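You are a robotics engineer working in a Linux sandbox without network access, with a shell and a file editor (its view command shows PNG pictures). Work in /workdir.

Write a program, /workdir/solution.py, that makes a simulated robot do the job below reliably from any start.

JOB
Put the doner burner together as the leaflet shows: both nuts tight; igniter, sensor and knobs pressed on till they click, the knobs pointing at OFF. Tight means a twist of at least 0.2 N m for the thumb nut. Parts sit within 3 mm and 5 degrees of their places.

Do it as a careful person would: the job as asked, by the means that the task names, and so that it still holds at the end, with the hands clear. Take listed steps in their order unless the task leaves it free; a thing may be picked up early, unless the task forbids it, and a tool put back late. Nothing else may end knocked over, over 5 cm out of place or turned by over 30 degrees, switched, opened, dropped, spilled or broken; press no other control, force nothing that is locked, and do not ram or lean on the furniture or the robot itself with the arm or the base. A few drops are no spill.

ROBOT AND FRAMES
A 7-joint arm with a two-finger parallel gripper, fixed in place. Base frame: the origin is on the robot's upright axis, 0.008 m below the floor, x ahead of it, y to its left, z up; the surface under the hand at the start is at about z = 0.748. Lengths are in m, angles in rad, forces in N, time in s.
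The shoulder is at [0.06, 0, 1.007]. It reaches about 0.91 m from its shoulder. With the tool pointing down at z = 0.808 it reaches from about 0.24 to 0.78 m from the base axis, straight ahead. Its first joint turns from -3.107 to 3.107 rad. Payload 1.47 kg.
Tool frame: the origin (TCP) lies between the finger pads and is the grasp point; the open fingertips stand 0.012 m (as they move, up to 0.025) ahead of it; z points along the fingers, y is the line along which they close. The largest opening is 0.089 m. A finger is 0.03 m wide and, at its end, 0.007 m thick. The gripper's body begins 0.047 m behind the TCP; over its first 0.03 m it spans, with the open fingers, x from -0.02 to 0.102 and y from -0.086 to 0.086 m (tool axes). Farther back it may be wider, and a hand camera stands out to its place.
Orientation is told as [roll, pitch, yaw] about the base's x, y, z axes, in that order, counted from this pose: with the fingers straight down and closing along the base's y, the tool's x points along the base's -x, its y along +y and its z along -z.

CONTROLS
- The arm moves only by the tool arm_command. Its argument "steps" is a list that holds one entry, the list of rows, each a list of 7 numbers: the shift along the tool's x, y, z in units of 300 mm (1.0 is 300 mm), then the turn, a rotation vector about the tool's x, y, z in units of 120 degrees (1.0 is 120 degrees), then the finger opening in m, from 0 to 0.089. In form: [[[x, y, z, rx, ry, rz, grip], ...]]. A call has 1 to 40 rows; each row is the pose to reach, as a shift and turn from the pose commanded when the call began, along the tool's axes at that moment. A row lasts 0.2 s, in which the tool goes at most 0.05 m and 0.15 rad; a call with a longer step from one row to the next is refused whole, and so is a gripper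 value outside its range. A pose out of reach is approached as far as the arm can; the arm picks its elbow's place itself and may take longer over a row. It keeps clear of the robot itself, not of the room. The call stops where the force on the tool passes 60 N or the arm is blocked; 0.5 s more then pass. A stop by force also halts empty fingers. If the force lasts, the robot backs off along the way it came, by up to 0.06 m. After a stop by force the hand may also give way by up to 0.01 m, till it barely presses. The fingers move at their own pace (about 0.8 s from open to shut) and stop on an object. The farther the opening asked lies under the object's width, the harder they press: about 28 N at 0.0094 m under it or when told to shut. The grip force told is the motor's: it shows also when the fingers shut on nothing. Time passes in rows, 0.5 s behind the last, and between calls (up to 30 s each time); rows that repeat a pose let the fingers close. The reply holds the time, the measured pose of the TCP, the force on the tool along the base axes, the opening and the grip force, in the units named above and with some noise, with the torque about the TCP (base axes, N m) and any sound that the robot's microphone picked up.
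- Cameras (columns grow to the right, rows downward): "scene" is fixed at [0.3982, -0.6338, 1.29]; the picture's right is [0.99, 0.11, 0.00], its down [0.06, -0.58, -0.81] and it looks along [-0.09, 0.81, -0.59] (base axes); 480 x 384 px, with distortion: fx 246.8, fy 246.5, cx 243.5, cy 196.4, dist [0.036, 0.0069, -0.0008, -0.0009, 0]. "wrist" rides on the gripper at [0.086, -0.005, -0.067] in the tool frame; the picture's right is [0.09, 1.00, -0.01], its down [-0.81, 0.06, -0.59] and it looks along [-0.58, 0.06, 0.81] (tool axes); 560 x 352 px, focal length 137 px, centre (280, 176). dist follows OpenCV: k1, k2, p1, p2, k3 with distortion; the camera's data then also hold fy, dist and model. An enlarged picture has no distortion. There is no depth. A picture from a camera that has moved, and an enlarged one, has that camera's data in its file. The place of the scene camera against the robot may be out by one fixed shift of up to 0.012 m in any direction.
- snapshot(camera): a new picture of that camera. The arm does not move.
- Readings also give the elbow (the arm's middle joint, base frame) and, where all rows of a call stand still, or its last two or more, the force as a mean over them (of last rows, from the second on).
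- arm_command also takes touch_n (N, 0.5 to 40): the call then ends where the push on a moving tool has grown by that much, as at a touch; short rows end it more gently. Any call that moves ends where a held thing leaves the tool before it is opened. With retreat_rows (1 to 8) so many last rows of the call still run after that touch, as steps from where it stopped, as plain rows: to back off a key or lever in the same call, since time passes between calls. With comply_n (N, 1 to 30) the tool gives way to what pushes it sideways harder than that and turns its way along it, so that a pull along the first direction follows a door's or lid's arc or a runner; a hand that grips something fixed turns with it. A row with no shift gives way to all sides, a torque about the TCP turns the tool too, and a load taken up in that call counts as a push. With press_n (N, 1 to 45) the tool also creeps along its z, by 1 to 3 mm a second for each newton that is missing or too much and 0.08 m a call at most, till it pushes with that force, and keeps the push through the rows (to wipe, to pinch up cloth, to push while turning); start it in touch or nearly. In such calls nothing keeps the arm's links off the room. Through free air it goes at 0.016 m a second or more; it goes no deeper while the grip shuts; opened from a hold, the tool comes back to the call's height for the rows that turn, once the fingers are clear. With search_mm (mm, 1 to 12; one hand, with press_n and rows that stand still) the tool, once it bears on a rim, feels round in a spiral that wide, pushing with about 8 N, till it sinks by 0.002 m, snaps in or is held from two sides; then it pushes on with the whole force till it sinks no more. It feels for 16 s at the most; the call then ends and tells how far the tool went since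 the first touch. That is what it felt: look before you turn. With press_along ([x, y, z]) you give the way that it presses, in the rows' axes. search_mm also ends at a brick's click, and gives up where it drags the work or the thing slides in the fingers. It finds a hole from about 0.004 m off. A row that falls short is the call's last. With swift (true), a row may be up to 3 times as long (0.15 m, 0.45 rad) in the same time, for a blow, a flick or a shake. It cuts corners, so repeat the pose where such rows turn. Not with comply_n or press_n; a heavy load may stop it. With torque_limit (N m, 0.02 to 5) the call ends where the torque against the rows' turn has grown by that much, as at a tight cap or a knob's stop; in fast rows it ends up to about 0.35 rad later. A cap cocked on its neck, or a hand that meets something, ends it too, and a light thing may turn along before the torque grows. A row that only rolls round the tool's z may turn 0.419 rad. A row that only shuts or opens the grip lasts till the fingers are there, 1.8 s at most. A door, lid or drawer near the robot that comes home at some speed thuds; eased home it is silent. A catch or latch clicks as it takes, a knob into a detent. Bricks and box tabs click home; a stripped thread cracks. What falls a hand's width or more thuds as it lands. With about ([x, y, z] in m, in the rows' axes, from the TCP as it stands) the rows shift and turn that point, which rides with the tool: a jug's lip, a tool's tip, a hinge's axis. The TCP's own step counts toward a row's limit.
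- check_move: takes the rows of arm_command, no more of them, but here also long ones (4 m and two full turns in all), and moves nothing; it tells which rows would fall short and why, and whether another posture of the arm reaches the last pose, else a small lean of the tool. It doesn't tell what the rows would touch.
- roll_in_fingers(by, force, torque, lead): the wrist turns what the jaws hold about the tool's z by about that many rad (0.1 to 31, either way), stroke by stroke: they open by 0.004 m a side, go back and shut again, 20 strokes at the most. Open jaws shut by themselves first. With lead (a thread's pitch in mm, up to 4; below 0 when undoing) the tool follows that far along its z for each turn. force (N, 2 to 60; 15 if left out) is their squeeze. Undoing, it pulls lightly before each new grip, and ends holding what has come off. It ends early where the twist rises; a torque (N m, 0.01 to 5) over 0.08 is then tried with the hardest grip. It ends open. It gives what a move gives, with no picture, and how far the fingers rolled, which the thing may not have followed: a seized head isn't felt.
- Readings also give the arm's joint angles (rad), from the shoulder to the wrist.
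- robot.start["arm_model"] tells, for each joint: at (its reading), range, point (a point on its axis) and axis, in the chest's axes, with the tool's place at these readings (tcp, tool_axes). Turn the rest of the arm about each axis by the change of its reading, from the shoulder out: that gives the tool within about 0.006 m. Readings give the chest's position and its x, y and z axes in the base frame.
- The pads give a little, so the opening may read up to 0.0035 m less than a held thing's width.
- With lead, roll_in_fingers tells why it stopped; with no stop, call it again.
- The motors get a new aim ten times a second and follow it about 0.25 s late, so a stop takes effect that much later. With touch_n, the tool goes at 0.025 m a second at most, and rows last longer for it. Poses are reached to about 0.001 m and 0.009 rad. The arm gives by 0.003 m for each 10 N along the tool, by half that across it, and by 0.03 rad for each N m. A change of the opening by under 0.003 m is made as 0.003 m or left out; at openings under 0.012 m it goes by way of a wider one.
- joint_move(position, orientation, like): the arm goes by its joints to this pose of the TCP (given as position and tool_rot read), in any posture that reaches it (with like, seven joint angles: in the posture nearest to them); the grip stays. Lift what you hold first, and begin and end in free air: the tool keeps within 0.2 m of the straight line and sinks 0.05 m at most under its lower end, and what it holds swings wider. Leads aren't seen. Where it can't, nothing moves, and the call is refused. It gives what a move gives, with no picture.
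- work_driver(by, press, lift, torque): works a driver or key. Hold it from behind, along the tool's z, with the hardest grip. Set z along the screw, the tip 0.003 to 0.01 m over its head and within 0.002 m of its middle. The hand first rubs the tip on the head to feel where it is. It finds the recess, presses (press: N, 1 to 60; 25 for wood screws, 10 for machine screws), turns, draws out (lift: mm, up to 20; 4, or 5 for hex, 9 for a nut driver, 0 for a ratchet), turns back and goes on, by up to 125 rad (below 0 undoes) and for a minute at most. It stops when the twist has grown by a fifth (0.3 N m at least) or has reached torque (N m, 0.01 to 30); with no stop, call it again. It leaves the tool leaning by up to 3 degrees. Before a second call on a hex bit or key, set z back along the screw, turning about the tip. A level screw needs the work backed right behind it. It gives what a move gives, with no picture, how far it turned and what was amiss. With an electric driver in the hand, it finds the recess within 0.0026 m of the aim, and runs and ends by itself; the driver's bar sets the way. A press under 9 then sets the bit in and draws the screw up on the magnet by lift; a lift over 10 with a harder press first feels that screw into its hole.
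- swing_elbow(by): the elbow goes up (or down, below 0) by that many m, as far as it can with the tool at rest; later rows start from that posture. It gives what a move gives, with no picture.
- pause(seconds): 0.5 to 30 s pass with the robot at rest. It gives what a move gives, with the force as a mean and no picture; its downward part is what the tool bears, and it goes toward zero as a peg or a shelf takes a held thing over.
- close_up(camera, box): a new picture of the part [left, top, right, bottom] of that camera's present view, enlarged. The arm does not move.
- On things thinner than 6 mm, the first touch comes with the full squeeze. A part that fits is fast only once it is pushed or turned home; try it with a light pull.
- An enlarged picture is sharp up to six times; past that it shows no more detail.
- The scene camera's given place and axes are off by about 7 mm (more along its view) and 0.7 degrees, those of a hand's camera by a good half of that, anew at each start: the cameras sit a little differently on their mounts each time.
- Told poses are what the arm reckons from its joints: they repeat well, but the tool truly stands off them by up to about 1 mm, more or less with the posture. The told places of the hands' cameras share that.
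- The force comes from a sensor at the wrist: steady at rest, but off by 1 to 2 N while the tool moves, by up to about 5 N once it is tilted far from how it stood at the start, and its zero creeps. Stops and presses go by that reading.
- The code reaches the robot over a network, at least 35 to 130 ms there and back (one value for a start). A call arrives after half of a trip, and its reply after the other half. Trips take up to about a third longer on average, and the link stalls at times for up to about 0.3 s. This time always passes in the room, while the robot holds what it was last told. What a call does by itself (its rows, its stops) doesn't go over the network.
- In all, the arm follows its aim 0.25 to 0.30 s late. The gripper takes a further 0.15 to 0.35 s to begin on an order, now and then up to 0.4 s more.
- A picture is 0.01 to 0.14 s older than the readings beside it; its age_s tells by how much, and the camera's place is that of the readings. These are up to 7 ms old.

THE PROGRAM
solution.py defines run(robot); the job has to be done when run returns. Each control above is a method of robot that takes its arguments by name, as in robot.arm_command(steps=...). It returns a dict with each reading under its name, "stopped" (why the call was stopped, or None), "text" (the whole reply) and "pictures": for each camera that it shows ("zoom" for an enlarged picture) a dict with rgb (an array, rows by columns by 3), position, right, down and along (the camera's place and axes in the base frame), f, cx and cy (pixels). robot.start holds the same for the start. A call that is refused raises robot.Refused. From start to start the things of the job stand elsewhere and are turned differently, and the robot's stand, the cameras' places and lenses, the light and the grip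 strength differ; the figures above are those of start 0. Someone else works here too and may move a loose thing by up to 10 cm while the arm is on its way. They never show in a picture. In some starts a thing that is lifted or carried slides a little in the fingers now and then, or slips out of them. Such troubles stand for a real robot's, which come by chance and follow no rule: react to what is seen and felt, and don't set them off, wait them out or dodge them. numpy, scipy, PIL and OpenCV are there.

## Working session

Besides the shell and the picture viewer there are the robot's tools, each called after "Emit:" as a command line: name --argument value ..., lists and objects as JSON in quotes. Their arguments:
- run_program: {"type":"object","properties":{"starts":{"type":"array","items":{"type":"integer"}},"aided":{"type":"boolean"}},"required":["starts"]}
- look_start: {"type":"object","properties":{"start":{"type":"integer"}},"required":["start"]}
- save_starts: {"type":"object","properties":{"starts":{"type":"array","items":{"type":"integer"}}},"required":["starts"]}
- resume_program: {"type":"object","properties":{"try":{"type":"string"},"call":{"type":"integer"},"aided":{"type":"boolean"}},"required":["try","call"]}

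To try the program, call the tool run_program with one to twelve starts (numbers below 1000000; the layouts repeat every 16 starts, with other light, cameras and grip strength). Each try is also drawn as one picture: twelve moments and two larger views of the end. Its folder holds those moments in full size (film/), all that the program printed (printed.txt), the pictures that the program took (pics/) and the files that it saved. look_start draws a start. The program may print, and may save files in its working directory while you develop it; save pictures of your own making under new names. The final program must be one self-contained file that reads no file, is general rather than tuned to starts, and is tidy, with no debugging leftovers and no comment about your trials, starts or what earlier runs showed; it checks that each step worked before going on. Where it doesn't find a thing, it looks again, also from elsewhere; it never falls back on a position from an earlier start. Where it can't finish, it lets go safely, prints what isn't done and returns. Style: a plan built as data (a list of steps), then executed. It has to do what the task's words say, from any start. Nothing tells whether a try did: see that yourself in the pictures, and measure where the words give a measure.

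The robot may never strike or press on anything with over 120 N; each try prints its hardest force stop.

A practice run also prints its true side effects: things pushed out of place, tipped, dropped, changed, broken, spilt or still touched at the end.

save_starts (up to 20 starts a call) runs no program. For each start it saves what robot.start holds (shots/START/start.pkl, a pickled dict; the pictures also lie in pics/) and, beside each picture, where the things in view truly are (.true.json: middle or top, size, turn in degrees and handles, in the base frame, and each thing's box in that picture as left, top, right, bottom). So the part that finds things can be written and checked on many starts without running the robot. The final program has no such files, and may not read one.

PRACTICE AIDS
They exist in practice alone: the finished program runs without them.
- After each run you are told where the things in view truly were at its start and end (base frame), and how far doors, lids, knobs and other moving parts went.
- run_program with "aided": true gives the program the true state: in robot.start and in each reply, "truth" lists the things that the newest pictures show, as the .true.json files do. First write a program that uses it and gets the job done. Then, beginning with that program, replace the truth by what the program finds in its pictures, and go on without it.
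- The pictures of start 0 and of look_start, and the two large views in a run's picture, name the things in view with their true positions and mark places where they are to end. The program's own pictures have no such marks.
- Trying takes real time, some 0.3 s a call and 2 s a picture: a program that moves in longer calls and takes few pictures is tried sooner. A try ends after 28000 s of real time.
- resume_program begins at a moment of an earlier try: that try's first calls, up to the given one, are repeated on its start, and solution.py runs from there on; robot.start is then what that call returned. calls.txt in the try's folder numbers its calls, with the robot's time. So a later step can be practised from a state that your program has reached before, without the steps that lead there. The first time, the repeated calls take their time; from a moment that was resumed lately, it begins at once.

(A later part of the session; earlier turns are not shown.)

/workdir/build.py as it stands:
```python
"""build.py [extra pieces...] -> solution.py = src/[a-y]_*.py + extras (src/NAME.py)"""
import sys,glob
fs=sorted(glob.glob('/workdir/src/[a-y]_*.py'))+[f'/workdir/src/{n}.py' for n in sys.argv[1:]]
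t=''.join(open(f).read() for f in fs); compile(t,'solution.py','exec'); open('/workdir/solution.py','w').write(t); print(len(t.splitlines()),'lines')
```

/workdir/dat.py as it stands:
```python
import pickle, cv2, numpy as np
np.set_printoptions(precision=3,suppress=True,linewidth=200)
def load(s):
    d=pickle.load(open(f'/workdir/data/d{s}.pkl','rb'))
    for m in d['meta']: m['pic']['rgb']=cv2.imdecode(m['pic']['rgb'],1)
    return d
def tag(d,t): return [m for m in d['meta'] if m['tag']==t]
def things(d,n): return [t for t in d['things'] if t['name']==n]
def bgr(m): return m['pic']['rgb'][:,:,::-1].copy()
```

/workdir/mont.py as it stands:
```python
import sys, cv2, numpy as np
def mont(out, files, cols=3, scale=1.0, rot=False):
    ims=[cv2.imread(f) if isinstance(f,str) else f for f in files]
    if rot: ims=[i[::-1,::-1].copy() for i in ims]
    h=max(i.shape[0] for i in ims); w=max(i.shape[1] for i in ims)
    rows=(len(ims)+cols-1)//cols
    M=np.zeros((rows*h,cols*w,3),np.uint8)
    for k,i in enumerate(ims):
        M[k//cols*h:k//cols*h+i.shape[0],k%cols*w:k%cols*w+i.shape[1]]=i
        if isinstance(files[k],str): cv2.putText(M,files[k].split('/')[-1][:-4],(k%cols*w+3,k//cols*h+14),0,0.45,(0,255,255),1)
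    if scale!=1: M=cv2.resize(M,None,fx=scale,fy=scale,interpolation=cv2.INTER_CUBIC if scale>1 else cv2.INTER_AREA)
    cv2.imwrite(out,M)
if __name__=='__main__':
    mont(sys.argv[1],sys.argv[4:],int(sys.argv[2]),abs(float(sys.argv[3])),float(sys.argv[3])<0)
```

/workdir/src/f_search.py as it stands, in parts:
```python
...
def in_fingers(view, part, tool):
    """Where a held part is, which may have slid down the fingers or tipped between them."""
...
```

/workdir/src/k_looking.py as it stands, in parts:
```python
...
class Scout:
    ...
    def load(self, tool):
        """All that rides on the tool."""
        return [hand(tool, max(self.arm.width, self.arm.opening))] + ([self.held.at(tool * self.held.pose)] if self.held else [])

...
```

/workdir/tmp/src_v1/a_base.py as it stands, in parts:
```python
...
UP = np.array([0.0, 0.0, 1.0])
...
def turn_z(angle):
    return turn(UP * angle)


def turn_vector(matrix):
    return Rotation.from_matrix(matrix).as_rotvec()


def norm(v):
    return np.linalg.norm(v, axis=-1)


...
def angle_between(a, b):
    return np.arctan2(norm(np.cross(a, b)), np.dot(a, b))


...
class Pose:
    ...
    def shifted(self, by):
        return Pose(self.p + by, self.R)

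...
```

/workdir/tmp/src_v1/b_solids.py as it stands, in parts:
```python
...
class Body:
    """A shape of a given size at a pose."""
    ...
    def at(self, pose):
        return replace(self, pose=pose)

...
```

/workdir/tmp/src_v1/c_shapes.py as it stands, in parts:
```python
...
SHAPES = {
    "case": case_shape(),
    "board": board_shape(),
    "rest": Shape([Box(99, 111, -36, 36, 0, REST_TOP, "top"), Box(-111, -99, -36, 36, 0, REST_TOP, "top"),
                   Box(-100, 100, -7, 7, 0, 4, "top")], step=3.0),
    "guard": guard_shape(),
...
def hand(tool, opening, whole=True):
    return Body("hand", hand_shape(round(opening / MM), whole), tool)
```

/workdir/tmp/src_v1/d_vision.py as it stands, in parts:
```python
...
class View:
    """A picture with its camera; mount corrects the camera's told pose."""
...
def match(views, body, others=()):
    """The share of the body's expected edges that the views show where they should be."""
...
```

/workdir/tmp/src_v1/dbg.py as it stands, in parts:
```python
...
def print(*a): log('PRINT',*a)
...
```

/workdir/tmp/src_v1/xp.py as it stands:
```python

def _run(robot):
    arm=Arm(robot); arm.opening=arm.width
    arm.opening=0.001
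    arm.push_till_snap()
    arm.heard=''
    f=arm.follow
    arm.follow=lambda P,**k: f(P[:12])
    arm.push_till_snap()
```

```bash
cd /workdir && cat src/l_fitting.py src/m_run.py src/dbg.py
```

```text
# ---------------------------------------------------------------- fitting the parts

SQUEEZE = 0.0105        # how far under a part's width the fingers are told to go: the full grip
THREAD_PITCH = 0.00125
TIGHT = (0.3, 0.27, 0.24, 0.21)     # N m; the fingers slip at about these twists


class Fitter(Scout):
    def targets(self, step, height):
        case = self.scene.case
        return [Pose(case.out([*step.spot, height]), case.pose.R @ turn_z(angle)) for angle in turns(step.ways)]

    def release_on_case(self, step, obstacles, slack=0.0):
        targets = self.targets(step, step.rest)
        rise = (step.mouth - step.rest + 6) * MM
        most_tilt = slack + 0.11 * (step.kind in ("tile", "guard"))
        return lambda in_hand, width: best_release(in_hand, width, targets, obstacles, rise, most_tilt)

    def release_on_table(self, part, obstacles):
        """Like release_on_case, for the nearest free spot in easy reach."""
        scene = self.scene
        spots = scene.sheet.points[::5, ::5].reshape(-1, 3)
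        spots = spots[(np.abs(norm((spots - SHOULDER)[:, :2]) - 0.47) < 0.13) & (norm(spots - part.middle) > 0.03)]
        for spot in spots[norm(spots - part.middle).argsort()]:
            bodies = [resting(part.kind, scene.scale, turn_z(angle), spot) for angle in turns(12)]
            if part.kind == "knob":
                bodies = [body for body in bodies if body.pose.R[:, 1] @ unit(spot - SHOULDER) > -0.3]
            targets = [body.pose for body in bodies
                       if scene.on_table(body.cloud, 0.04).all() and obstacles.room(body, 0.04) > 0.035]
            if len(targets) >= (2 if part.kind == "guard" else len(bodies)):
                return lambda in_hand, width: best_release(in_hand, width, targets, obstacles)
        raise Trouble("there is no free spot on the table")

    def fetch(self, step):
        """Takes the step's part in a hold in which it fits, shifting it first if there is none."""
        scene = self.scene
        for _ in range(4):
            part = self.locate(step.kind)
            over = [body for body in scene.loose if body.kind == "guard" and body is not part
                    and body.distance(part.cloud + 0.006 * UP).min() < 0.002]
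            if over:
                part = self.locate("guard")
            obstacles, holds = scene.obstacles(part), HOLDS[part.kind]
            release = self.release_on_case(step, obstacles)
            grasp = None if over else best_grasp(part, holds[:1], obstacles, lambda *held: release(*held)[0])
            if grasp and angle_between(-part.axis, grasp.tool.R[:, 2]) < 0.55:
                return self.pick(part, grasp)
            release = self.release_on_table(part, obstacles)
            grasp = best_grasp(part, holds, obstacles, lambda *held: release(*held)[0], keep_spare=False)
            if not grasp:
                raise Trouble(f"the fingers find no way to the {part.kind}")
            self.pick(part, grasp)
            self.set_down(release)
        raise Trouble(f"the {step.kind} cannot be held so that it fits")

    def pick(self, part, grasp):
        arm, scene = self.arm, self.scene
        in_hand = grasp.tool.inverse() * part.pose
        clear = UP * (part.cloud[:, 2].max() - hand(grasp.tool, grasp.opening).cloud[:, 2].min() + 0.012)
        arm.opening = min(grasp.opening, WIDE_OPEN)
        self.fly_over(leaned(grasp.tool.shifted(clear)))
        views, others = [self.eye.close_up(part.middle, 0.04 + 1.5 * part.radius)], scene.things(part)
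        seen = level_fit(views, part, others)
        if match(views, seen, others) < 0.8 * GOOD_MATCH or norm(seen.middle - part.middle) > 0.004:
            raise Trouble(f"the {part.kind} is no longer where it was")
        tool = seen.pose * in_hand.inverse()
        arm.settle(leaned(tool.shifted(clear)))
        if arm.lower(tool, 0.005) > 0.003:
            raise Trouble(f"the fingers met something on their way to the {part.kind}")
        if abs(arm.grip(grasp.width - SQUEEZE) - grasp.width) > 0.004:
            arm.grip(grasp.opening)
            raise Trouble(f"the fingers did not get hold of the {part.kind}")
        scene.loose.remove(part)
        taken = (arm.pose.inverse() * seen.pose).p
        self.held = part.at(Pose(np.array([taken[0], in_hand.p[1], taken[2]]), in_hand.R))
        self.held_width = grasp.width
        arm.go(leaned(arm.aim.shifted(0.02 * UP)), 0.008)

    def holding(self):
        return self.held is not None and self.arm.width > self.held_width - 0.005

    def sight_held(self):
        """Checks how the part sits in the fingers."""
        if not self.holding():
            raise Trouble(f"the {self.held.kind} slipped out of the fingers")
        tool = self.arm.pose
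        part = self.load(tool)[1]
        views = [self.eye.close_up(part.middle, 0.03 + 1.5 * part.radius)]
        seen = fit(views, part, [0.004, 0.0005, 0.004, 0.02, 0.2, 0.02, 0], (5, 4, 3, 2, 1.5, 1, 0.7), axes=tool.R)
        if match(views, seen) > max(match(views, part) + 0.25, GOOD_MATCH):
            self.held = seen.at(tool.inverse() * seen.pose)

    def let_go(self):
        """Opens the fingers and lifts them off the part. Gives the part as it was left."""
        arm = self.arm
        part = self.load(arm.pose)[1]
        self.held = None
        arm.grip(arm.width + 0.007)
        lift = part.cloud[:, 2].max() - hand(arm.pose, arm.width).cloud[:, 2].min() + 0.01
        arm.go(leaned(arm.aim.shifted(UP * lift)), 0.012)
        return part

    def set_down(self, release):
        arm = self.arm
        _, tool = release(self.held.pose, self.held_width)
        if not tool:
            raise Trouble(f"there is no way to put the {self.held.kind} down")
        self.fly_over(tool)
        self.sight_held()
        tool = release(self.held.pose, self.held_width)[1] or tool
        arm.go(tool.shifted(0.02 * UP), 0.02)
        arm.lower(tool.shifted(-MM * UP), 0.002)
        self.scene.loose.append(self.let_go())

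    def put_in(self, step):
        """Carries the held part to its spot and lowers it in, feeling for the way where it sticks."""
        arm, scene = self.arm, self.scene

        def seat():
            _, tool = self.release_on_case(step, scene.obstacles(), 0.03)(self.held.pose, self.held_width)
            if not tool:
                raise Trouble(f"the {step.kind} sits badly in the fingers")
            return tool

        for _ in range(3):
            self.fly_over(seat(), 0.115)
            if self.sight_case(scene.case.out([*step.spot, 0])):
                break
        self.sight_held()
        tool, depth = seat(), (step.mouth - step.rest) * scene.scale * MM
        arm.settle(tool.shifted(UP * (depth + 0.005)))
        near_enough = min(0.003, 0.5 * depth)
        for _ in range(3):
            if arm.lower(tool.shifted([*(arm.aim.p - tool.p)[:2], 0])) < near_enough:
                break
            arm.press(6, 5, search_mm=3.5)
            if arm.pose.p[2] - tool.p[2] < near_enough:
                break
        else:
            raise Trouble(f"the {step.kind} does not go in")
        scene.fitted[step] = scene.case.pose.inverse() * self.let_go().pose
        self.check(step, step.rest)

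    def check(self, step, height):
        """Looks whether the part sits at its spot and that height; if not, it counts as loose again."""
        scene = self.scene
        left = scene.case.pose * scene.fitted[step]
        place = min(self.targets(step, height), key=lambda pose: norm(turn_vector(pose.R @ left.R.T)))
        scene.fitted[step] = scene.case.pose.inverse() * place
        views, others = self.two_views(scene.part(step.kind, place)), scene.things(step)
        spin = 0.1 * (step.ways < 3)
        seen = fit(views, scene.part(step.kind, place), [0.005] * 3 + [0.1, 0.1, spin, 0], (3, 2, 1.5, 1, 1), others)
        off, askew = norm(seen.pose.p - place.p), norm(turn_vector(seen.pose.R @ place.R.T))
        if match(views, seen, others) < 0.4 or off > 0.0026 or askew > 0.1:
            del scene.fitted[step]
            scene.loose.append(seen)
            raise Trouble(f"the {step.kind} does not sit in its place")

    def grips_in_place(self, step, hold):
        """For each pitch that works, the tool poses round the fitted part; None where there is no room."""
        obstacles = self.scene.obstacles(step)
        part = self.scene.part(step.kind, self.targets(step, step.rest)[0])
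        for pitch in PITCHES[:15]:
            grasps = [grasp_of(part, hold, about, pitch, -np.inf, hold.spare) for about in hold.turns]
            sunk = UP * (step.home - step.rest) * MM
            tools = [g.tool for g in grasps if g and reachable(g.tool)
                     and obstacles.room(hand(g.tool.shifted(sunk), g.width + 0.01)) > 0.003]
            if tools:
                yield sorted(tools, key=roll)

    def reach_in(self, tool, opening, clear):
        self.arm.opening = opening
        self.fly_over(tool, 0.115)
        before = self.scene.case.pose
        if not self.sight_case(np.append(tool.p[:2], before.p[2])):
            raise Trouble("the case has been moved")
        tool = self.scene.case.pose * before.inverse() * tool
        self.arm.settle(leaned(tool.shifted(UP * clear)))
        if self.arm.lower(tool, 0.004) > 0.003:
            raise Trouble("the fingers met something on the case")

    def click(self, step):
        """Presses the part straight down till it is heard to snap in."""
        arm, hold = self.arm, PRESS_HOLDS[step.kind]
        tools = next(self.grips_in_place(step, hold), None)
        if not tools:
            raise Trouble(f"the fingers find no way to the {step.kind}")
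        width = hold.width * self.scene.scale * MM
        self.reach_in(min(tools, key=strain), width + 0.01, 0.02)
        arm.grip(width - SQUEEZE * (step.kind == "knob"))
        for newtons in (18, 28, 37, 45, 45):
            if "snap" not in arm.heard:
                arm.press(newtons, comply_n=1)
        arm.ease()
        arm.grip(width + 0.008)
        arm.go(leaned(arm.aim.shifted(0.03 * UP)), 0.012)
        if "snap" not in arm.heard:
            raise Trouble(f"the {step.kind} did not click")

    def screw(self, step):
        """Runs the nut down stroke by stroke, and tightens it as far as the fingers hold."""
        arm, scene, hold = self.arm, self.scene, HOLDS["nut"][0]
        arcs = (longest_arc(tools) for tools in self.grips_in_place(step, hold))
        first, sweep = next((arc for arc in arcs if arc[1] > 1.0), (None, 0))
        if not first:
            raise Trouble("there is no room to turn the nut")
        width = hold.width * scene.scale * MM
        self.reach_in(first, width + 0.01, 0.018)
        first, stud = arm.aim, scene.case.out([*step.spot, 0])
        travel = (step.rest - step.home) * scene.scale * MM

        def tool_at(angle, turned):
            return first.turned(-UP * angle, stud).shifted(-UP * min(turned * THREAD_PITCH / (2 * np.pi), travel))

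        def arc(start, end, pace):
            return np.linspace(start, end, int(abs(end - start) / pace) + 2)[1:]

        angle = turned = 0.0

        def stroke(length, twist, pace):
            nonlocal angle, turned
            if angle + min(length, 0.5) > sweep:
                arm.follow([tool_at(a, turned) for a in arc(angle, 0, ROW_TURN)])
                angle = 0.0
            else:
                arm.follow([tool_at(angle, turned)])
            if abs(arm.grip(width - SQUEEZE) - width) > 0.004:
                raise Trouble("the nut is not between the fingers")
            start, end = angle, min(angle + length, sweep)
            held = arm.follow([tool_at(a, turned + a - start) for a in arc(start, end, pace)],
                              torque_limit=max(twist - arm.torque[2], 0.03)) and "torque" in arm.reply["text"]
            angle = start + (-turn_vector(arm.pose.R @ tool_at(start, 0).R.T)[2] + 0.3) % (2 * np.pi) - 0.3
            turned += angle - start
            arm.grip(width + 0.008)
            return held

        for _ in range(80):
            if stroke(sweep, 0.17, 0.13) or turned > 1.5 * travel / THREAD_PITCH * 2 * np.pi:
                break
        for twist in (0.21, 0.24, 0.27, 0.3, 0.33, 0.36, 0.4):
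            got = [stroke(0.6, twist, 0.03) for _ in range(2)]
            log("TWIST", twist, got, turned)
            if not any(got):
                break
        arm.go(leaned(arm.aim.shifted(0.03 * UP)), 0.012)

    def do(self, step):
        if step not in self.scene.fitted:
            self.fetch(step)
            self.arm.heard = ""
            self.put_in(step)
        if step.finish:
            getattr(self, step.finish)(step)
            self.check(step, step.home)

    def recover(self):
        """Gets the hand free and empty after a mishap."""
        arm, scene = self.arm, self.scene
        if self.held and not self.holding():
            dropped = self.load(arm.pose)[1]
            self.held = None
            level = max(scene.levels(dropped.middle, 0))
            scene.loose.append(resting(dropped.kind, scene.scale, dropped.pose.R, np.append(dropped.middle[:2], level)))
        if not self.held and arm.opening < arm.width - 0.002:
            arm.grip(arm.width + 0.007)
        arm.move(self.raised(arm.aim, 0.115), 0.012)
        if self.held:
            self.set_down(self.release_on_table(self.load(arm.pose)[1], scene.obstacles()))


def longest_arc(tools):
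    """Of tool poses round a nut, sorted by roll: the first of the longest unbroken run, and its angle."""
    gaps = np.flatnonzero(np.diff([roll(tool) for tool in tools]) > 0.4) + 1
    run = max(np.split(np.arange(len(tools)), gaps), key=len)
    run = run[max(0, (len(run) - 17) // 2):][:17]
    return tools[run[0]], (len(run) - 1) * np.pi / 12


def carry_out(fitter, step):
    for _ in range(6):
        try:
            return fitter.do(step)
        except Trouble as trouble:
            print(f"{step.name}: {trouble}")
            fitter.recover()
    raise Lost("it failed time and again")


def run(robot):
    fitter, left = Fitter(robot), list(PLAN)
    try:
        fitter.get_bearings()
        while left:
            carry_out(fitter, left[0])
            left.pop(0)
    except (Trouble, Lost, robot.Refused) as reason:
        print(f"Stopped: {reason}. Not done: {', '.join(step.name for step in left)}.")


# ---- development only
import pickle, time
np.set_printoptions(precision=4,suppress=True,linewidth=200)
_L=open('log.txt','w')
def log(*a): _L.write(' '.join(map(str,a))+'\n'); _L.flush()
_SKIP=('time_s','position','tool_rot','ft_force','ft_torque','grip_width','gripper_force','joint angles','elbow','joints allow','chest','mean force','taken')
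_read=Arm.read
def _rd(s,r):
    import sys
    _read(s,r); ex=[l.split('; the commanded')[0].replace('the force on the tool changed by as much as was asked','TOUCH') for l in r['text'].split('\n') if not l.startswith(_SKIP)]
    f=sys._getframe(1); st=[]
    while f and f.f_code.co_name!='run':
        if f.f_code.co_name not in('follow','w','call','move'): st.append(f.f_code.co_name)
        f=f.f_back
    y,l=yaw_and_lean(s.pose.R); q=r['joint angles']
    log('  t%.1f'%r['time_s'],'<'.join(st[:2]),s.pose.p,'y%.2f l%.2f q3 %.2f q7 %.2f'%(y,norm(l),q[2],q[6]),'F',s.force.round(1),'T',s.torque,'w%.1f %.0f'%(s.width*1000,r['gripper_force']),*ex)
    return r
Arm.read=_rd
VIEWS=[]; TRUTH={}
_cu=Eye.close_up
def _close(s,*a,**k):
    import sys
    v=_cu(s,*a,**k); v.n=len(VIEWS)
    VIEWS.append(1)
    with open('views.pkl','ab') as f: pickle.dump(dict(n=v.n,by=sys._getframe(1).f_code.co_name,t=s.arm.reply['time_s'],png=cv2.imencode('.png',v.rgb.astype('u1'))[1],f=v.f,c=v.centre+0.5,p=v.told.p,R=v.told.R,mount=(s.mount.p,s.mount.R),tool=(s.arm.pose.p,s.arm.pose.R),w=s.arm.width,truth=TRUTH.get('last')),f)
    return v
Eye.close_up=_close
class Spy:
    def __init__(s,r): s._r=r
    def __getattr__(s,n):
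        f=getattr(s._r,n)
        if n not in('close_up','snapshot'): return f
        def w(**k):
            r=f(**k); TRUTH['last']=r.get('truth'); return r
        return w

def print(*a): log('PRINT',*a)
def _d(b):
    return None if b is None else '%s%s yaw%.0f tilt%.0f'%(b.kind,b.middle,np.degrees(bearing(b.pose.R[:,0])),np.degrees(angle_between(b.axis,UP)))
_NM={'tile':'burner tile','spacer':'spacer','nut':'thumb nut','knob':'gas knob','igniter':'spark igniter','sensor':'flame sensor','guard':'burner guard','case':'burner case'}
def _t(b):
    T=[t for t in TRUTH.get('last') or [] if t['name']==_NM.get(b.kind)]
    if not T: return ''
    t=min(T,key=lambda t:norm(t['centre']-b.middle)); return 'TRUE d%s yaw%d tilt%d'%(((t['centre']-b.middle)*1000).round(1),t['yaw'],t['tilt'])
_match=match
def match(views,body,others=()):
    import sys
    m=_match(views,body,others); f=sys._getframe(1)
    if f.f_code.co_name[0]!='<': log('    match',f.f_code.co_name,'v%s'%[v.n for v in views][-2:],'%.2f'%m,_d(body),_t(body))
    return m
def _wrap(cls,name,pre=None,post=None):
    f=getattr(cls,name)
    def w(s,*a,**k):
        if pre: log(*pre(s,*a,**k))
        r=f(s,*a,**k)
        if post: log(*post(s,r,*a,**k))
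        return r
    setattr(cls,name,w)
_T0=time.process_time()
_wrap(Fitter,'do',lambda s,st:('STEP',st.name,'cpu%.0f'%(time.process_time()-_T0)))
_wrap(Scout,'inspect',None,lambda s,r,g:('  inspect',_d(g),'->',_d(r)))
_wrap(Fitter,'pick',lambda s,p,g:('  PICK',_d(p),'lean%.0f roll%.1f play%.0f'%(np.degrees(angle_between(-UP,g.tool.R[:,2])),roll(g.tool),1000*(g.opening-g.width))))
_wrap(Fitter,'set_down',lambda s,*a:('  SETDOWN',s.held.kind))
_run=run
def run(robot):
    import traceback
    try: _run(Spy(robot))
    except Exception: log('CRASH',traceback.format_exc())
    log('END')
```

```bash
cd /workdir && cat tmp/b5.py | head -70; cat tmp/b6.py; cat lib.py; cat sm ctx tmp/xp.sh; ls; ls runs | tail -20
```

```text
import sys; sys.path.insert(0,'/workdir')
from lib import *
np.set_printoptions(precision=1,suppress=True,linewidth=200)
E={}
for run,n,kind,d,prior,t,sc in pickle.load(open('tmp/helds.pkl','rb')):
    tool=Pose(*d['tool']); views=[View(d,blockers=[hand(tool,d['w'],False)])]
    b=Body(kind,SHAPES[kind],Pose(R=turn_z(np.radians(prior['yaw']))),sc); b=b.at(b.pose.shifted(prior['centre']-b.middle))
    m0=match(views,b)
    fits=[fit(views,b.at(b.pose.shifted(tool.R@[x*MM,0,z*MM])),[.002,.0005,.002,0,0,0,0],(2.5,1.5,1,.7),axes=tool.R) for z in (0,3,6,9,12) for x in (-2.5,0,2.5)]
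    m1,b1=best_of((match(views,x),x) for x in fits)
    b2=fit(views,b1,[.004,.0005,.004,.02,.1,.02,0],(3,2,1.5,1,1,.7),axes=tool.R); m2=match(views,b2)
    e=[(t['centre']-x.middle)*1000@tool.R for x in (b,b1,b2)]
    E.setdefault(kind,[]).append((e,[m0,m1,m2]))
    if norm(e[0]-e[1])>1.6 or m2>m1+0.05: print(run[4:],n,kind,'%.2f %.2f %.2f'%(m0,m1,m2),*e,'rot',np.degrees(turn_vector(b2.pose.R@b.pose.R.T)@tool.R),t['tilt'],'lean%.0f'%np.degrees(angle_between(-UP,tool.R[:,2])))
for k,v in E.items():
    e=np.array([x[0] for x in v]); print(k,len(v),'median',*np.median(e,0),'mad',*np.abs(e-np.median(e,0)).mean(0),np.array([x[1] for x in v]).min(0)*100)
import os; os.environ['OMP_NUM_THREADS']='1'; os.environ['OPENBLAS_NUM_THREADS']='1'
import sys; sys.path.insert(0,'/workdir')
from lib import *
cv2.setNumThreads(1)
np.set_printoptions(precision=1,suppress=True,linewidth=200)
S={}; rng=np.random.default_rng(0); only=os.environ.get('K')
for run in sys.argv[1:]:
    run=run.split('/')[-1]; V=views_of(run); scene=scene_of(run,V)
    for fn in('inspect','check'):
      for ns,kind,p in logged(run,fn):
        if only and kind not in only: continue
        vs=[V[n] for n in ns]; t=true_near(vs,kind,p)
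        if not t or norm(t['centre']-p)>0.02: continue
        b=body_at(scene,kind,t)
        scene.loose=[body_at(scene,NAMES[u['name']],u) for u in truths(vs) if NAMES[u['name']] in HOLDS and norm(np.subtract(u['centre'],t['centre']))>0.003]
        g=b.at(b.pose.turned(UP*(rng.uniform(-3,3) if kind=='knob' else rng.normal()*0.002/b.radius)).shifted(rng.normal(size=3)*[.002,.002,.0005]))
        t0=time.time(); r=scene.recognise(vs,g); dt=time.time()-t0
        if r is None: print(run,fn,ns,kind,'NONE'); continue
        per=LOOKS[kind].period; e=(t['centre']-r.middle)*1000; m=match(vs,r,[x for x in scene.things() if x is not scene.board])
        dy=np.degrees(wrap((bearing(r.pose.R[:,0])-np.radians(t['yaw']))*2*np.pi/per)*per/2/np.pi) if per else 0
        tl=np.degrees(angle_between(r.axis,UP)); S.setdefault((kind,fn),[]).append([*e,dy,tl-t['tilt'],m*100,dt])
        if norm(e)>2.6 or abs(dy)>2 or abs(tl-t['tilt'])>2.5: print(run,fn,ns,kind,'%.2f'%m,e,'dyaw%.1f tilt%.1f'%(dy,tl),t['tilt'])
for k,T in sorted(S.items()): T=np.array(T); print(k,len(T),'mean',T.mean(0),'sd',T.std(0)[:5],'min score',T[:,5].min().round())
"""offline helpers: exec source pieces, draw overlays"""
import sys, glob, time, json
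from dat import *
from mont import mont
for _f in sorted(glob.glob('/workdir/src/[a-y]_*.py')): exec(compile(open(_f).read(),_f,'exec'))
def draw(view,bodies,others=(),k=2,crop=None,found=False):
    im=cv2.resize(np.clip(view.rgb,0,255).astype('u1')[:,:,::-1],None,fx=k,fy=k,interpolation=cv2.INTER_CUBIC).copy()
    for b in bodies:
        e=find_edges(view,b,0.8*MM,[o for o in others if o is not b])
        for p,w in zip(e.pixels,e.weights):
            x,y=np.round((p+0.5)*k-0.5).astype(int); im[y:y+1+(k>1),x:x+1+(k>1)]=(0,255,0) if w>0.4 else (0,0,255)
    if crop:
        c=((view.project(bodies[0].middle)+0.5)*k).astype(int); h=int(crop/view.pixel_size(bodies[0].middle)*k/2)
        im=cv2.getRectSubPix(im,(2*h,2*h),(float(c[0]),float(c[1])))
    return im
def sq(im,n): return cv2.resize(im,(n,n),interpolation=cv2.INTER_AREA if im.shape[0]>n else cv2.INTER_CUBIC)
from scipy.spatial import cKDTree
def _all(shape,eye): return np.vstack([shape.fixed,shape.marks]+[e for s in shape.solids for e in s.contour(eye,shape.step)])[:,:3]
def dims_step(make,D,free,groups,window,spread):
    """groups: list of (views, body); one Gauss-Newton step of shape dims, eliminating each group's pose (spread: 7 or 13 with mount)"""
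    base=make(D); pert=[make({**D,k:D[k]+1e-4}) for k in free]
    H=np.eye(len(free))*1e-2; g=np.zeros(len(free)); n=len(spread)
    for views,b in groups:
        b=replace(b,shape=base); Js=[];Es=[];Ws=[]
        for v in views:
            e=find_edges(v,b,window*MM)
            if len(e.local)==0: continue
            eye=b.into(v.pose.p); A=_all(base,eye); idx=cKDTree(A).query(e.local)[1]
            r=edge_errors(v,b,e); J=[]
            for sh in pert:
                B=_all(sh,eye)
                loc=B[idx] if len(B)==len(A) else e.local
                J.append((edge_errors(v,b,replace(e,local=loc))-r)/1e-4)
            for d in np.eye(13)[:n]*1e-6:
                J.append((edge_errors(v,displaced(b,d),e,v.pose*Pose(d[7:10],turn(d[10:])))-r)/1e-6)
            tol=np.maximum(0.3*window*MM,0.4*e.sizes)
            Js.append(np.array(J).T);Es.append(r);Ws.append(e.weights/(1+(r/tol)**2)/(3*tol)**2)
        J=np.vstack(Js);r=np.concatenate(Es);w=np.concatenate(Ws)
        A=(J.T*w)@J; a=J.T@(w*r); m=len(free)
        C=A[m:,m:]+np.diag(1/np.maximum(spread,1e-9)**2)
        H+=A[:m,:m]-A[:m,m:]@np.linalg.solve(C,A[m:,:m]); g+=a[:m]-A[:m,m:]@np.linalg.solve(C,a[m:])
    st=-np.linalg.solve(H,g)
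    return {**D,**{k:D[k]+1.3*s for k,s in zip(free,st)}}
def showD(D): print({k:round(float(v),2) for k,v in D.items()})

def calib(s):
    c=pickle.load(open('/workdir/tmp/cal.pkl','rb'))[s]; return Pose(c[0],c[1])
def true_body(kind,shape,t,sc):
    return Body(kind,shape,Pose(np.array([*t['centre'][:2],t['foot_top_z'][0]]),turn_z(np.radians(t['yaw']))),sc)

def rundir(s): return sorted(glob.glob(f'/workdir/runs/*_start{s}'))[-1] if isinstance(s,int) else '/workdir/runs/'+s
def views_of(s,mount=None):
    out=[]
    with open(rundir(s)+'/views.pkl','rb') as f:
        while True:
            try: d=pickle.load(f)
            except EOFError: return out
            R=d['R']; v=View(dict(rgb=cv2.imdecode(d['png'],1),f=d['f'],cx=d['c'][0],cy=d['c'][1],position=d['p'],right=R[:,0],down=R[:,1],along=R[:,2]),mount or Pose(*d['mount']),[hand(Pose(*d['tool']),d['w'],False)])
            v.n,v.by,v.t,v.truth,v.tool,v.w=d['n'],d['by'],d['t'],d['truth'],Pose(*d['tool']),d['w']; out.append(v)
NAMES={'burner tile':'tile','spacer':'spacer','thumb nut':'nut','gas knob':'knob','spark igniter':'igniter','flame sensor':'sensor','parts board':'board','burner guard':'guard','guard rest':'rest','burner case':'case','burner leaflet':'leaflet'}
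def truths(V): return list({(t['name'],*t['centre']):t for v in V for t in v.truth or []}.values())
def mosaic(V,z,cell=0.002,bodies=()):
    global tones
    old=tones; tones=lambda v,b:cv2.GaussianBlur(v.rgb,(0,0),b); S=Sheet(V,z,cell); tones=old
    im=S.tones[:,:,::-1].astype('u1').copy()
    for b in bodies:
        if b is None: continue
        ij=np.round((b.cloud-S.points[0,0])[:,1::-1]/cell).astype('i4'); cv2.polylines(im,[cv2.convexHull(ij)],True,(0,255,0))
    return im[::-1,::-1].copy()
def img(v): return v.rgb[:,:,::-1].astype('u1')

def scene_of(run,V=None):
    """Scene rebuilt from a debug run's survey (no loose parts)"""
    import os
    V=V or views_of(run); mount=V[-1].told.inverse()*V[-1].pose
    S=[v for v in V if v.by=='sweep'][:15]; C=[v for v in V if v.by=='get_bearings'][:7]
    for v in S+C: v.pose=v.told*mount
    fn=f'/workdir/tmp/scene_{rundir(run).split("/")[-1]}.pkl'
    if os.path.exists(fn): tone,p,R,sc,rest=pickle.load(open(fn,'rb'))
    else:
        sheet=Sheet(S,0.742,0.004); ahead=sheet.seen&(norm(sheet.points[...,:2]-[0.55,0])<0.35); tone=np.median(sheet.tones[ahead],0)*[0,1,1]
        _,case=find_large('case',S,0.742,tone,[0.97,1.03],lambda p:norm((p-SHOULDER)[...,:2])<0.85)
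        case=fit(C,case,[.05,.05,.05,0,0,.2,.1],(14,12,10,8,6,5,4,3,2,2,1.5,1,1)); p,R,sc,rest=case.pose.p,case.pose.R,case.scale,None
    old=Scene.large
    if rest is not None: Scene.large=lambda s,k,*a:rest[k] and Body(k,SHAPES[k],Pose(*rest[k][:2]),rest[k][2])
    scene=Scene(S,tone,Body('case',SHAPES['case'],Pose(p,R),sc)); Scene.large=old
    pickle.dump((tone,p,R,sc,{k:b and (b.pose.p,b.pose.R,b.scale) for k,b in (('board',scene.board),('rest',scene.rest))}),open(fn,'wb'))
    return scene
def logged(run,fn):
    """(view numbers, kind, middle) of the match lines of a function"""
    import re; out={}
    for l in open(rundir(run)+'/log.txt'):
        m=re.match(r'\s+match %s v\[(.*?)\] \S+ (\w+)\[(.*?)\]'%fn,l)
        if m: out[m[1]]=([int(x) for x in m[1].split(',')],m[2],np.array(m[3].split(),float))
    return list(out.values())
def true_near(V,kind,p):
    T=[t for v in V for t in v.truth or [] if NAMES.get(t['name'])==kind]
    return min(T,key=lambda t:norm(t['centre']-p)) if T else None
def body_at(scene,kind,t):
    b=scene.part(kind,Pose(R=turn_z(np.radians(t['yaw'])))); return b.at(b.pose.shifted(t['centre']-b.middle))
#!/bin/sh
# summary of a run number
for d in /workdir/runs/$1_start*; do echo "== $d $(grep -c STEP $d/log.txt) steps"; grep -E "PRINT|CRASH|SETDOWN|Error|line [0-9]+" $d/log.txt | cut -c1-220; grep TWIST $d/log.txt | awk '{printf "%s%s%s ", $2, substr($3,2,1), substr($4,1,1)} END {print ""}'; done
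#!/bin/sh
# ctx RUN_START pattern before after [max]
sed 's/  */ /g' /workdir/runs/$1/log.txt | grep -m${5:-1} -B$3 -A$4 -E "$2" | cut -c1-${6:-230}
#!/bin/sh
# experiment: body of run(robot) on stdin, with arm defined
cd /workdir; { echo; echo "def _run(robot):"; echo "    arm=Arm(robot); arm.opening=arm.width"; sed 's/^/    /'; } > src/xp.py; python3 build.py dbg xp
build.py
ctx
dat.py
data
lib.py
ll
mont.py
pics
runs
shots
sm
solution.py
src
start0
tmp
009_start0
010_start0
011_start0
012_start0
013_start17
013_start21
014_start21
015_start21
016_start0
016_start1
016_start2
016_start3
016_start4
016_start6
016_start7
016_start8
017_start4
018_start4
019_start0
020_start0
```

```bash
cd /workdir && cat > tmp/b7.py <<'EOF'
import os; os.environ['OMP_NUM_THREADS']='1'; os.environ['OPENBLAS_NUM_THREADS']='1'
import sys; sys.path.insert(0,'/workdir')
from lib import *
np.set_printoptions(precision=1,suppress=True,linewidth=200)
E={}
for run,n,kind,d,prior,t,sc in pickle.load(open('tmp/helds.pkl','rb')):
    tool=Pose(*d['tool']); views=[View(d,blockers=[hand(tool,d['w'],False)])]
    b=Body(kind,SHAPES[kind],Pose(R=turn_z(np.radians(prior['yaw']))),sc); b=b.at(b.pose.shifted(prior['centre']-b.middle))
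    m0=match(views,b); t0=time.time()
    b1=in_fingers(views[0],b,tool); m1=match(views,b1); dt=time.time()-t0
    e=[(t['centre']-x.middle)*1000@tool.R for x in (b,b1)]
    E.setdefault(kind,[]).append((e,[m0,m1],dt))
    if norm(e[0]-e[1])>1.6 or norm(e[1])>2: print(run[4:],n,kind,'%.2f %.2f'%(m0,m1),*e,'rot',np.degrees(turn_vector(b1.pose.R@b.pose.R.T)@tool.R),t['tilt'],'lean%.0f'%np.degrees(angle_between(-UP,tool.R[:,2])))
for k,v in E.items():
    e=np.array([x[0] for x in v]); print(k,len(v),'median',*np.median(e,0),'mad',*np.abs(e-np.median(e,0)).mean(0),np.array([x[1] for x in v]).min(0)*100, np.mean([x[2] for x in v]))
EOF
python3 tmp/b7.py
```

```text
start21 79 sensor 0.56 0.57 [-0.9 -2.1  0.3] [-0.9 -2.   0.4] rot [-0. -0. -0.] 1 lean24
start0 54 tile 0.27 0.87 [-1.8  0.1  4. ] [-0.7 -0.1  0.5] rot [-0. -1.  0.] 1 lean1
start0 136 knob 0.26 0.87 [-1.2 -0.7  4. ] [-1.   0.1  1.1] rot [-0.1 -0.6 -0.2] 1 lean0
start1 146 knob 0.60 0.92 [-0.2 -0.7  1.9] [-0.  -0.7 -0.3] rot [-0.1 -0.  -0.1] 1 lean8
start3 55 tile 0.36 0.87 [-0.6  0.3  2. ] [-0.6 -0.2  0.4] rot [ 0.2 -0.7 -0.2] 1 lean0
start3 103 guard 0.48 0.68 [-5.2  1.   9.4] [-5.   0.5  1.3] rot [0.3 0.7 0.1] 1 lean1
start4 41 tile 0.31 0.88 [-0.6  1.3  1.1] [-0.5  0.7 -1.4] rot [-0.   0.1  0.1] 0 lean0
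start4 54 tile 0.76 0.89 [ 1.9 -0.2 -2.4] [ 1.8 -0.2 -1.7] rot [-0.1 -0.9  0.1] 0 lean4
start4 59 tile 0.69 0.88 [ 1.4  0.3 -2.1] [ 1.1  0.4 -2. ] rot [-0.1 -0.7  0.3] 1 lean0
start4 65 tile 0.43 0.90 [ 2.5  0.1 -0.6] [ 1.8  0.2 -1.2] rot [ 0.1  4.9 -0. ] 0 lean55
start6 40 tile 0.23 0.89 [-0.2  1.4  1.6] [ 0.4  1.6 -0.9] rot [-0.2 -0.9  0.3] 0 lean13
start6 45 tile 0.43 0.81 [-3.2  0.5 -0.6] [-3.  -0.4  1.2] rot [-0.1  0.2  0.3] 1 lean0
start6 59 tile 0.58 0.86 [-2.3  0.6  0.9] [-2.1  0.4  0.1] rot [-0.1 -0.3  0.5] 0 lean1
start6 66 tile 0.29 0.86 [2.7 0.9 0.9] [ 2.6 -0.  -1.5] rot [-0.1 -1.1  0.4] 1 lean0
start6 83 sensor 0.44 0.88 [-0.   0.6  1.5] [ 0.   1.5 -0.9] rot [ 0.1 -0.5  0. ] 0 lean0
start6 93 spacer 0.36 0.81 [-1.3  1.   1. ] [-1.3  0.6 -0.9] rot [0.  0.4 0. ] 0 lean0
start6 100 spacer 0.77 0.88 [ 1.9  1.1 -0.2] [ 1.9  0.8 -0.4] rot [-0.1  0.3 -0. ] 0 lean8
start6 107 guard 0.57 0.70 [-3.7 -0.4 -0.9] [-3.8  0.   0. ] rot [-0.2 -1.   0.4] 1 lean1
start6 114 nut 0.36 0.87 [0.3 1.7 0.7] [ 0.3  2.1 -0.6] rot [-0.   0.6  0. ] 0 lean0
start6 124 nut 0.48 0.86 [ 0.9  1.4 -2.3] [ 0.9  1.6 -1.2] rot [-0.   0.1  0. ] 0 lean0
start6 134 knob 0.21 0.60 [1.2 1.4 3.8] [ 1.3  2.2 -0.9] rot [0.  0.2 0. ] 2 lean1
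start6 141 knob 0.33 0.53 [-0.1  1.6 -1.7] [0.1 1.5 0.1] rot [ 0.1 -0.6 -0. ] 2 lean1
start7 78 tile 0.43 0.75 [-0.4 -0.3 -0.7] [ 0.6 -0.1 -2.1] rot [-0.  -5.2  0.1] 1 lean24
start7 112 spacer 0.32 0.81 [ 1.4  0.1 -0.5] [ 1.3  0.2 -2.2] rot [-0.1  1.4 -0. ] 1 lean5
tile 30 median [-0.   0.3 -0.1] [ 0.3  0.1 -0.3] mad [0.9 0.3 0.9] [0.8 0.3 0.6] [21.5 75.2] 0.35821340084075926
igniter 8 median [ 0.  -0.6  0.4] [ 0.  -0.3  0.2] mad [0.4 0.7 0.4] [0.4 0.5 0.4] [35.6 64.5] 0.48725801706314087
sensor 8 median [ 0.4 -0.8  0.1] [ 0.4 -0.2 -0.5] mad [0.5 0.8 0.7] [0.5 0.7 0.4] [36.3 52. ] 0.48676615953445435
spacer 16 median [0.2 0.2 0.1] [ 0.3  0.2 -0.5] mad [0.8 0.4 0.6] [0.8 0.4 0.7] [30.5 71.8] 0.40957628190517426
guard 6 median [-1.  -0.1  0.1] [-0.9  0.1 -0. ] mad [1.5 0.5 2.3] [1.3 0.3 0.7] [48.2 68.5] 3.0951406160990396
nut 12 median [ 0.3 -0.2 -0.2] [ 0.3 -0.  -0.2] mad [0.4 0.5 0.7] [0.4 0.6 0.5] [36.4 74.6] 0.4702065785725911
knob 12 median [-0.  -0.4  0.2] [ 0.1 -0.  -0.3] mad [0.3 0.6 1.4] [0.3 0.6 0.4] [20.6 52.9] 0.5485149423281351
```

```bash
cd /workdir && cat src/xp.py; sed 's/  */ /g' runs/020_start0/log.txt | cut -c1-200 | head -60
```

```text
def _run(robot):
    arm=Arm(robot); arm.opening=arm.width
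    arm.opening=0.001
    arm.push_till_snap()
    arm.heard=''
    f=arm.follow
    arm.follow=lambda P,**k: f(P[:12])
    arm.push_till_snap()
 t1144.3 __init__<_run [0.6271 0.2064 0.8339] y3.01 l0.00 q3 0.19 q7 0.56 F [ 0.2 -1.1 -0. ] T [ 0.04 0.07 -0.01] w11.6 28
 t1145.1 push_till_snap<_run [0.6271 0.2064 0.8338] y3.01 l0.00 q3 0.19 q7 0.56 F [-0.3 -1.4 1.7] T [ 0.06 0.07 -0.01] w11.6 28
 t1146.0 push_till_snap<_run [0.6271 0.2064 0.8338] y3.01 l0.00 q3 0.19 q7 0.56 F [-1.7 -1.9 5.3] T [ 0.06 0.13 -0.01] w11.2 28
 t1146.8 push_till_snap<_run [0.6271 0.2066 0.8337] y3.01 l0.00 q3 0.19 q7 0.57 F [-3.4 -2.4 8.3] T [ 0.07 0.18 -0.01] w11.2 28
 t1147.7 push_till_snap<_run [0.6269 0.2064 0.8337] y3.01 l0.00 q3 0.19 q7 0.57 F [-0.3 -0.8 9.6] T [ 0.08 0.13 -0.01] w11.2 28
 t1148.5 push_till_snap<_run [0.627 0.2063 0.8337] y3.01 l0.00 q3 0.19 q7 0.56 F [-0.8 -1.2 11.4] T [ 0.06 0.17 -0.01] w11.2 28
 t1149.3 push_till_snap<_run [0.6271 0.2064 0.8337] y3.01 l0.00 q3 0.19 q7 0.57 F [-0.4 -1.3 12.7] T [ 0.12 0.09 -0.01] w11.2 28
 t1150.1 push_till_snap<_run [0.627 0.2063 0.8336] y3.01 l0.00 q3 0.19 q7 0.56 F [-0.3 -1.6 15.5] T [ 0.07 0.12 -0.01] w11.2 28
 t1151.0 push_till_snap<_run [0.627 0.2064 0.8336] y3.01 l0.00 q3 0.19 q7 0.57 F [ 0.3 -0.4 17.4] T [ 0.11 0.13 -0.01] w11.2 28
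 t1151.8 push_till_snap<_run [0.6272 0.2062 0.8336] y3.01 l0.00 q3 0.19 q7 0.56 F [-1.5 -1.5 20.8] T [ 0.03 0.11 -0.01] w11.2 28
 t1152.6 push_till_snap<_run [0.6269 0.2063 0.8336] y3.01 l0.00 q3 0.19 q7 0.56 F [ 1.8 -0.6 20.9] T [0.13 0.07 0. ] w11.2 28
 t1153.5 push_till_snap<_run [0.627 0.2064 0.8336] y3.01 l0.00 q3 0.19 q7 0.56 F [ 0.5 -1.3 23.8] T [0.11 0.08 0. ] w11.2 28
 t1154.3 push_till_snap<_run [0.6272 0.2065 0.8335] y3.01 l0.00 q3 0.19 q7 0.56 F [-1.5 -1.6 26.6] T [ 0.06 0.01 -0.01] w11.2 28
 t1155.2 push_till_snap<_run [0.6274 0.2065 0.833 ] y3.01 l0.00 q3 0.19 q7 0.56 F [-1.1 -1.7 28. ] T [ 0.05 0.02 -0.01] w11.2 28
 t1156.0 push_till_snap<_run [0.6267 0.2064 0.8321] y3.01 l0.01 q3 0.19 q7 0.56 F [ 3.2 0.2 27.5] T [ 0.04 0.03 -0.01] w11.2 28
 t1156.8 push_till_snap<_run [0.6267 0.2065 0.832 ] y3.01 l0.00 q3 0.19 q7 0.56 F [-0.1 -0.7 31.2] T [0.05 0.1 0. ] w11.2 28
 t1157.6 push_till_snap<_run [0.627 0.2066 0.832 ] y3.00 l0.00 q3 0.19 q7 0.57 F [-1.3 -1.3 32.5] T [ 0.08 0.13 -0.01] w11.2 28
 t1158.5 push_till_snap<_run [0.627 0.2066 0.832 ] y3.01 l0.00 q3 0.19 q7 0.56 F [-1.2 -1.5 34.9] T [ 0.06 0.1 -0.01] w11.2 28
 t1159.3 push_till_snap<_run [0.6269 0.2065 0.832 ] y3.01 l0.00 q3 0.19 q7 0.56 F [-0.5 -0.5 37.2] T [ 0.07 0.09 -0.01] w11.2 28
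 t1167.1 push_till_snap<_run [0.6271 0.2064 0.831 ] y3.00 l0.00 q3 0.22 q7 0.58 F [3.5 0.4 0.1] T [ 0.14 -0.05 -0.01] w11.2 28 heard: snap
 t1167.9 <lambda><push_till_snap [0.6271 0.2064 0.831 ] y3.00 l0.00 q3 0.22 q7 0.58 F [ 2.4 -0.2 0. ] T [ 0.15 -0.01 -0.01] w11.2 28
 t1168.9 <lambda><push_till_snap [0.6271 0.2064 0.831 ] y3.00 l0.00 q3 0.22 q7 0.58 F [-0.3 -1. 0.1] T [ 0.1 0.06 -0.01] w11.2 28
 t1169.7 <lambda><push_till_snap [0.6271 0.2064 0.831 ] y3.00 l0.00 q3 0.22 q7 0.58 F [ 1.3 -0.9 2.9] T [ 0.11 0.1 -0.01] w11.2 28
 t1170.5 <lambda><push_till_snap [0.627 0.2064 0.831 ] y3.00 l0.00 q3 0.22 q7 0.58 F [ 1.9 -0.1 5.5] T [ 0.08 0.19 -0.02] w11.2 28
 t1171.3 <lambda><push_till_snap [0.627 0.2063 0.831 ] y3.00 l0.00 q3 0.22 q7 0.58 F [5.7 1.3 4.6] T [ 0.07 0.33 -0.01] w11.2 28
 t1172.2 <lambda><push_till_snap [0.627 0.2063 0.831 ] y3.00 l0.00 q3 0.22 q7 0.58 F [ 2. -0.2 8.9] T [ 0.08 0.15 -0.01] w11.2 27
 t1173.0 <lambda><push_till_snap [0.627 0.2064 0.831 ] y3.00 l0.00 q3 0.22 q7 0.58 F [ 2.4 -0.2 11.3] T [ 0.21 0.26 -0.22] w11.2 28
 t1173.8 <lambda><push_till_snap [0.627 0.2064 0.831 ] y3.01 l0.00 q3 0.22 q7 0.58 F [ 4. 0. 12.8] T [ 0.18 0.3 -0.17] w11.6 28
 t1174.6 <lambda><push_till_snap [0.6269 0.2064 0.831 ] y3.01 l0.00 q3 0.22 q7 0.58 F [ 4.9 1.1 15. ] T [ 0.15 0.39 -0.19] w11.6 28
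 t1175.4 <lambda><push_till_snap [0.627 0.2064 0.831 ] y3.01 l0.00 q3 0.22 q7 0.58 F [ 2.1 0.1 17.3] T [ 0.15 0.15 -0.03] w11.6 28
 t1176.3 <lambda><push_till_snap [0.6269 0.2064 0.831 ] y3.00 l0.00 q3 0.22 q7 0.58 F [ 3.9 0.2 19. ] T [ 0.15 0.36 -0.04] w11.6 28
 t1177.1 <lambda><push_till_snap [0.6269 0.2064 0.831 ] y3.01 l0.01 q3 0.22 q7 0.58 F [ 4.1 1.6 20.5] T [ 0.14 0.37 -0.09] w11.6 28
 t1178.1 <lambda><push_till_snap [0.627 0.2064 0.831 ] y3.01 l0.00 q3 0.22 q7 0.58 F [-0.3 0. 24.7] T [ 0.11 0.08 -0.04] w11.6 28
 t1178.9 <lambda><push_till_snap [0.6269 0.2064 0.831 ] y3.00 l0.00 q3 0.22 q7 0.58 F [ 0.3 -0.1 27.1] T [ 0.12 0.18 -0.06] w11.2 28
 t1179.7 <lambda><push_till_snap [0.6269 0.2063 0.831 ] y3.00 l0.01 q3 0.22 q7 0.58 F [ 4.9 1. 26.8] T [ 0.09 0.26 -0.04] w11.2 28
 t1180.5 <lambda><push_till_snap [0.6269 0.2064 0.831 ] y3.00 l0.00 q3 0.22 q7 0.58 F [ 1.9 0. 30. ] T [ 0.09 0.08 -0.01] w11.2 28
 t1181.4 <lambda><push_till_snap [0.6269 0.2064 0.831 ] y3.00 l0.00 q3 0.22 q7 0.58 F [ 3.2 0.1 32.3] T [0.09 0.14 0. ] w11.2 28
 t1182.2 <lambda><push_till_snap [0.6269 0.2063 0.831 ] y3.00 l0.01 q3 0.22 q7 0.58 F [ 5.1 1.8 33.5] T [ 0.06 0.28 -0.04] w11.2 28
 t1183.0 <lambda><push_till_snap [0.627 0.2064 0.8309] y3.00 l0.00 q3 0.22 q7 0.58 F [ 0.2 -1.3 38.1] T [0.07 0.03 0. ] w11.2 28
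 t1186.5 <lambda><push_till_snap [0.627 0.2064 0.831 ] y3.00 l0.00 q3 0.21 q7 0.58 F [ 1.2 -0.2 49.9] T [0.08 0.13 0.02] w11.6 28 stops so far: 1 stopped in row 12: the arm was blocked
END
```

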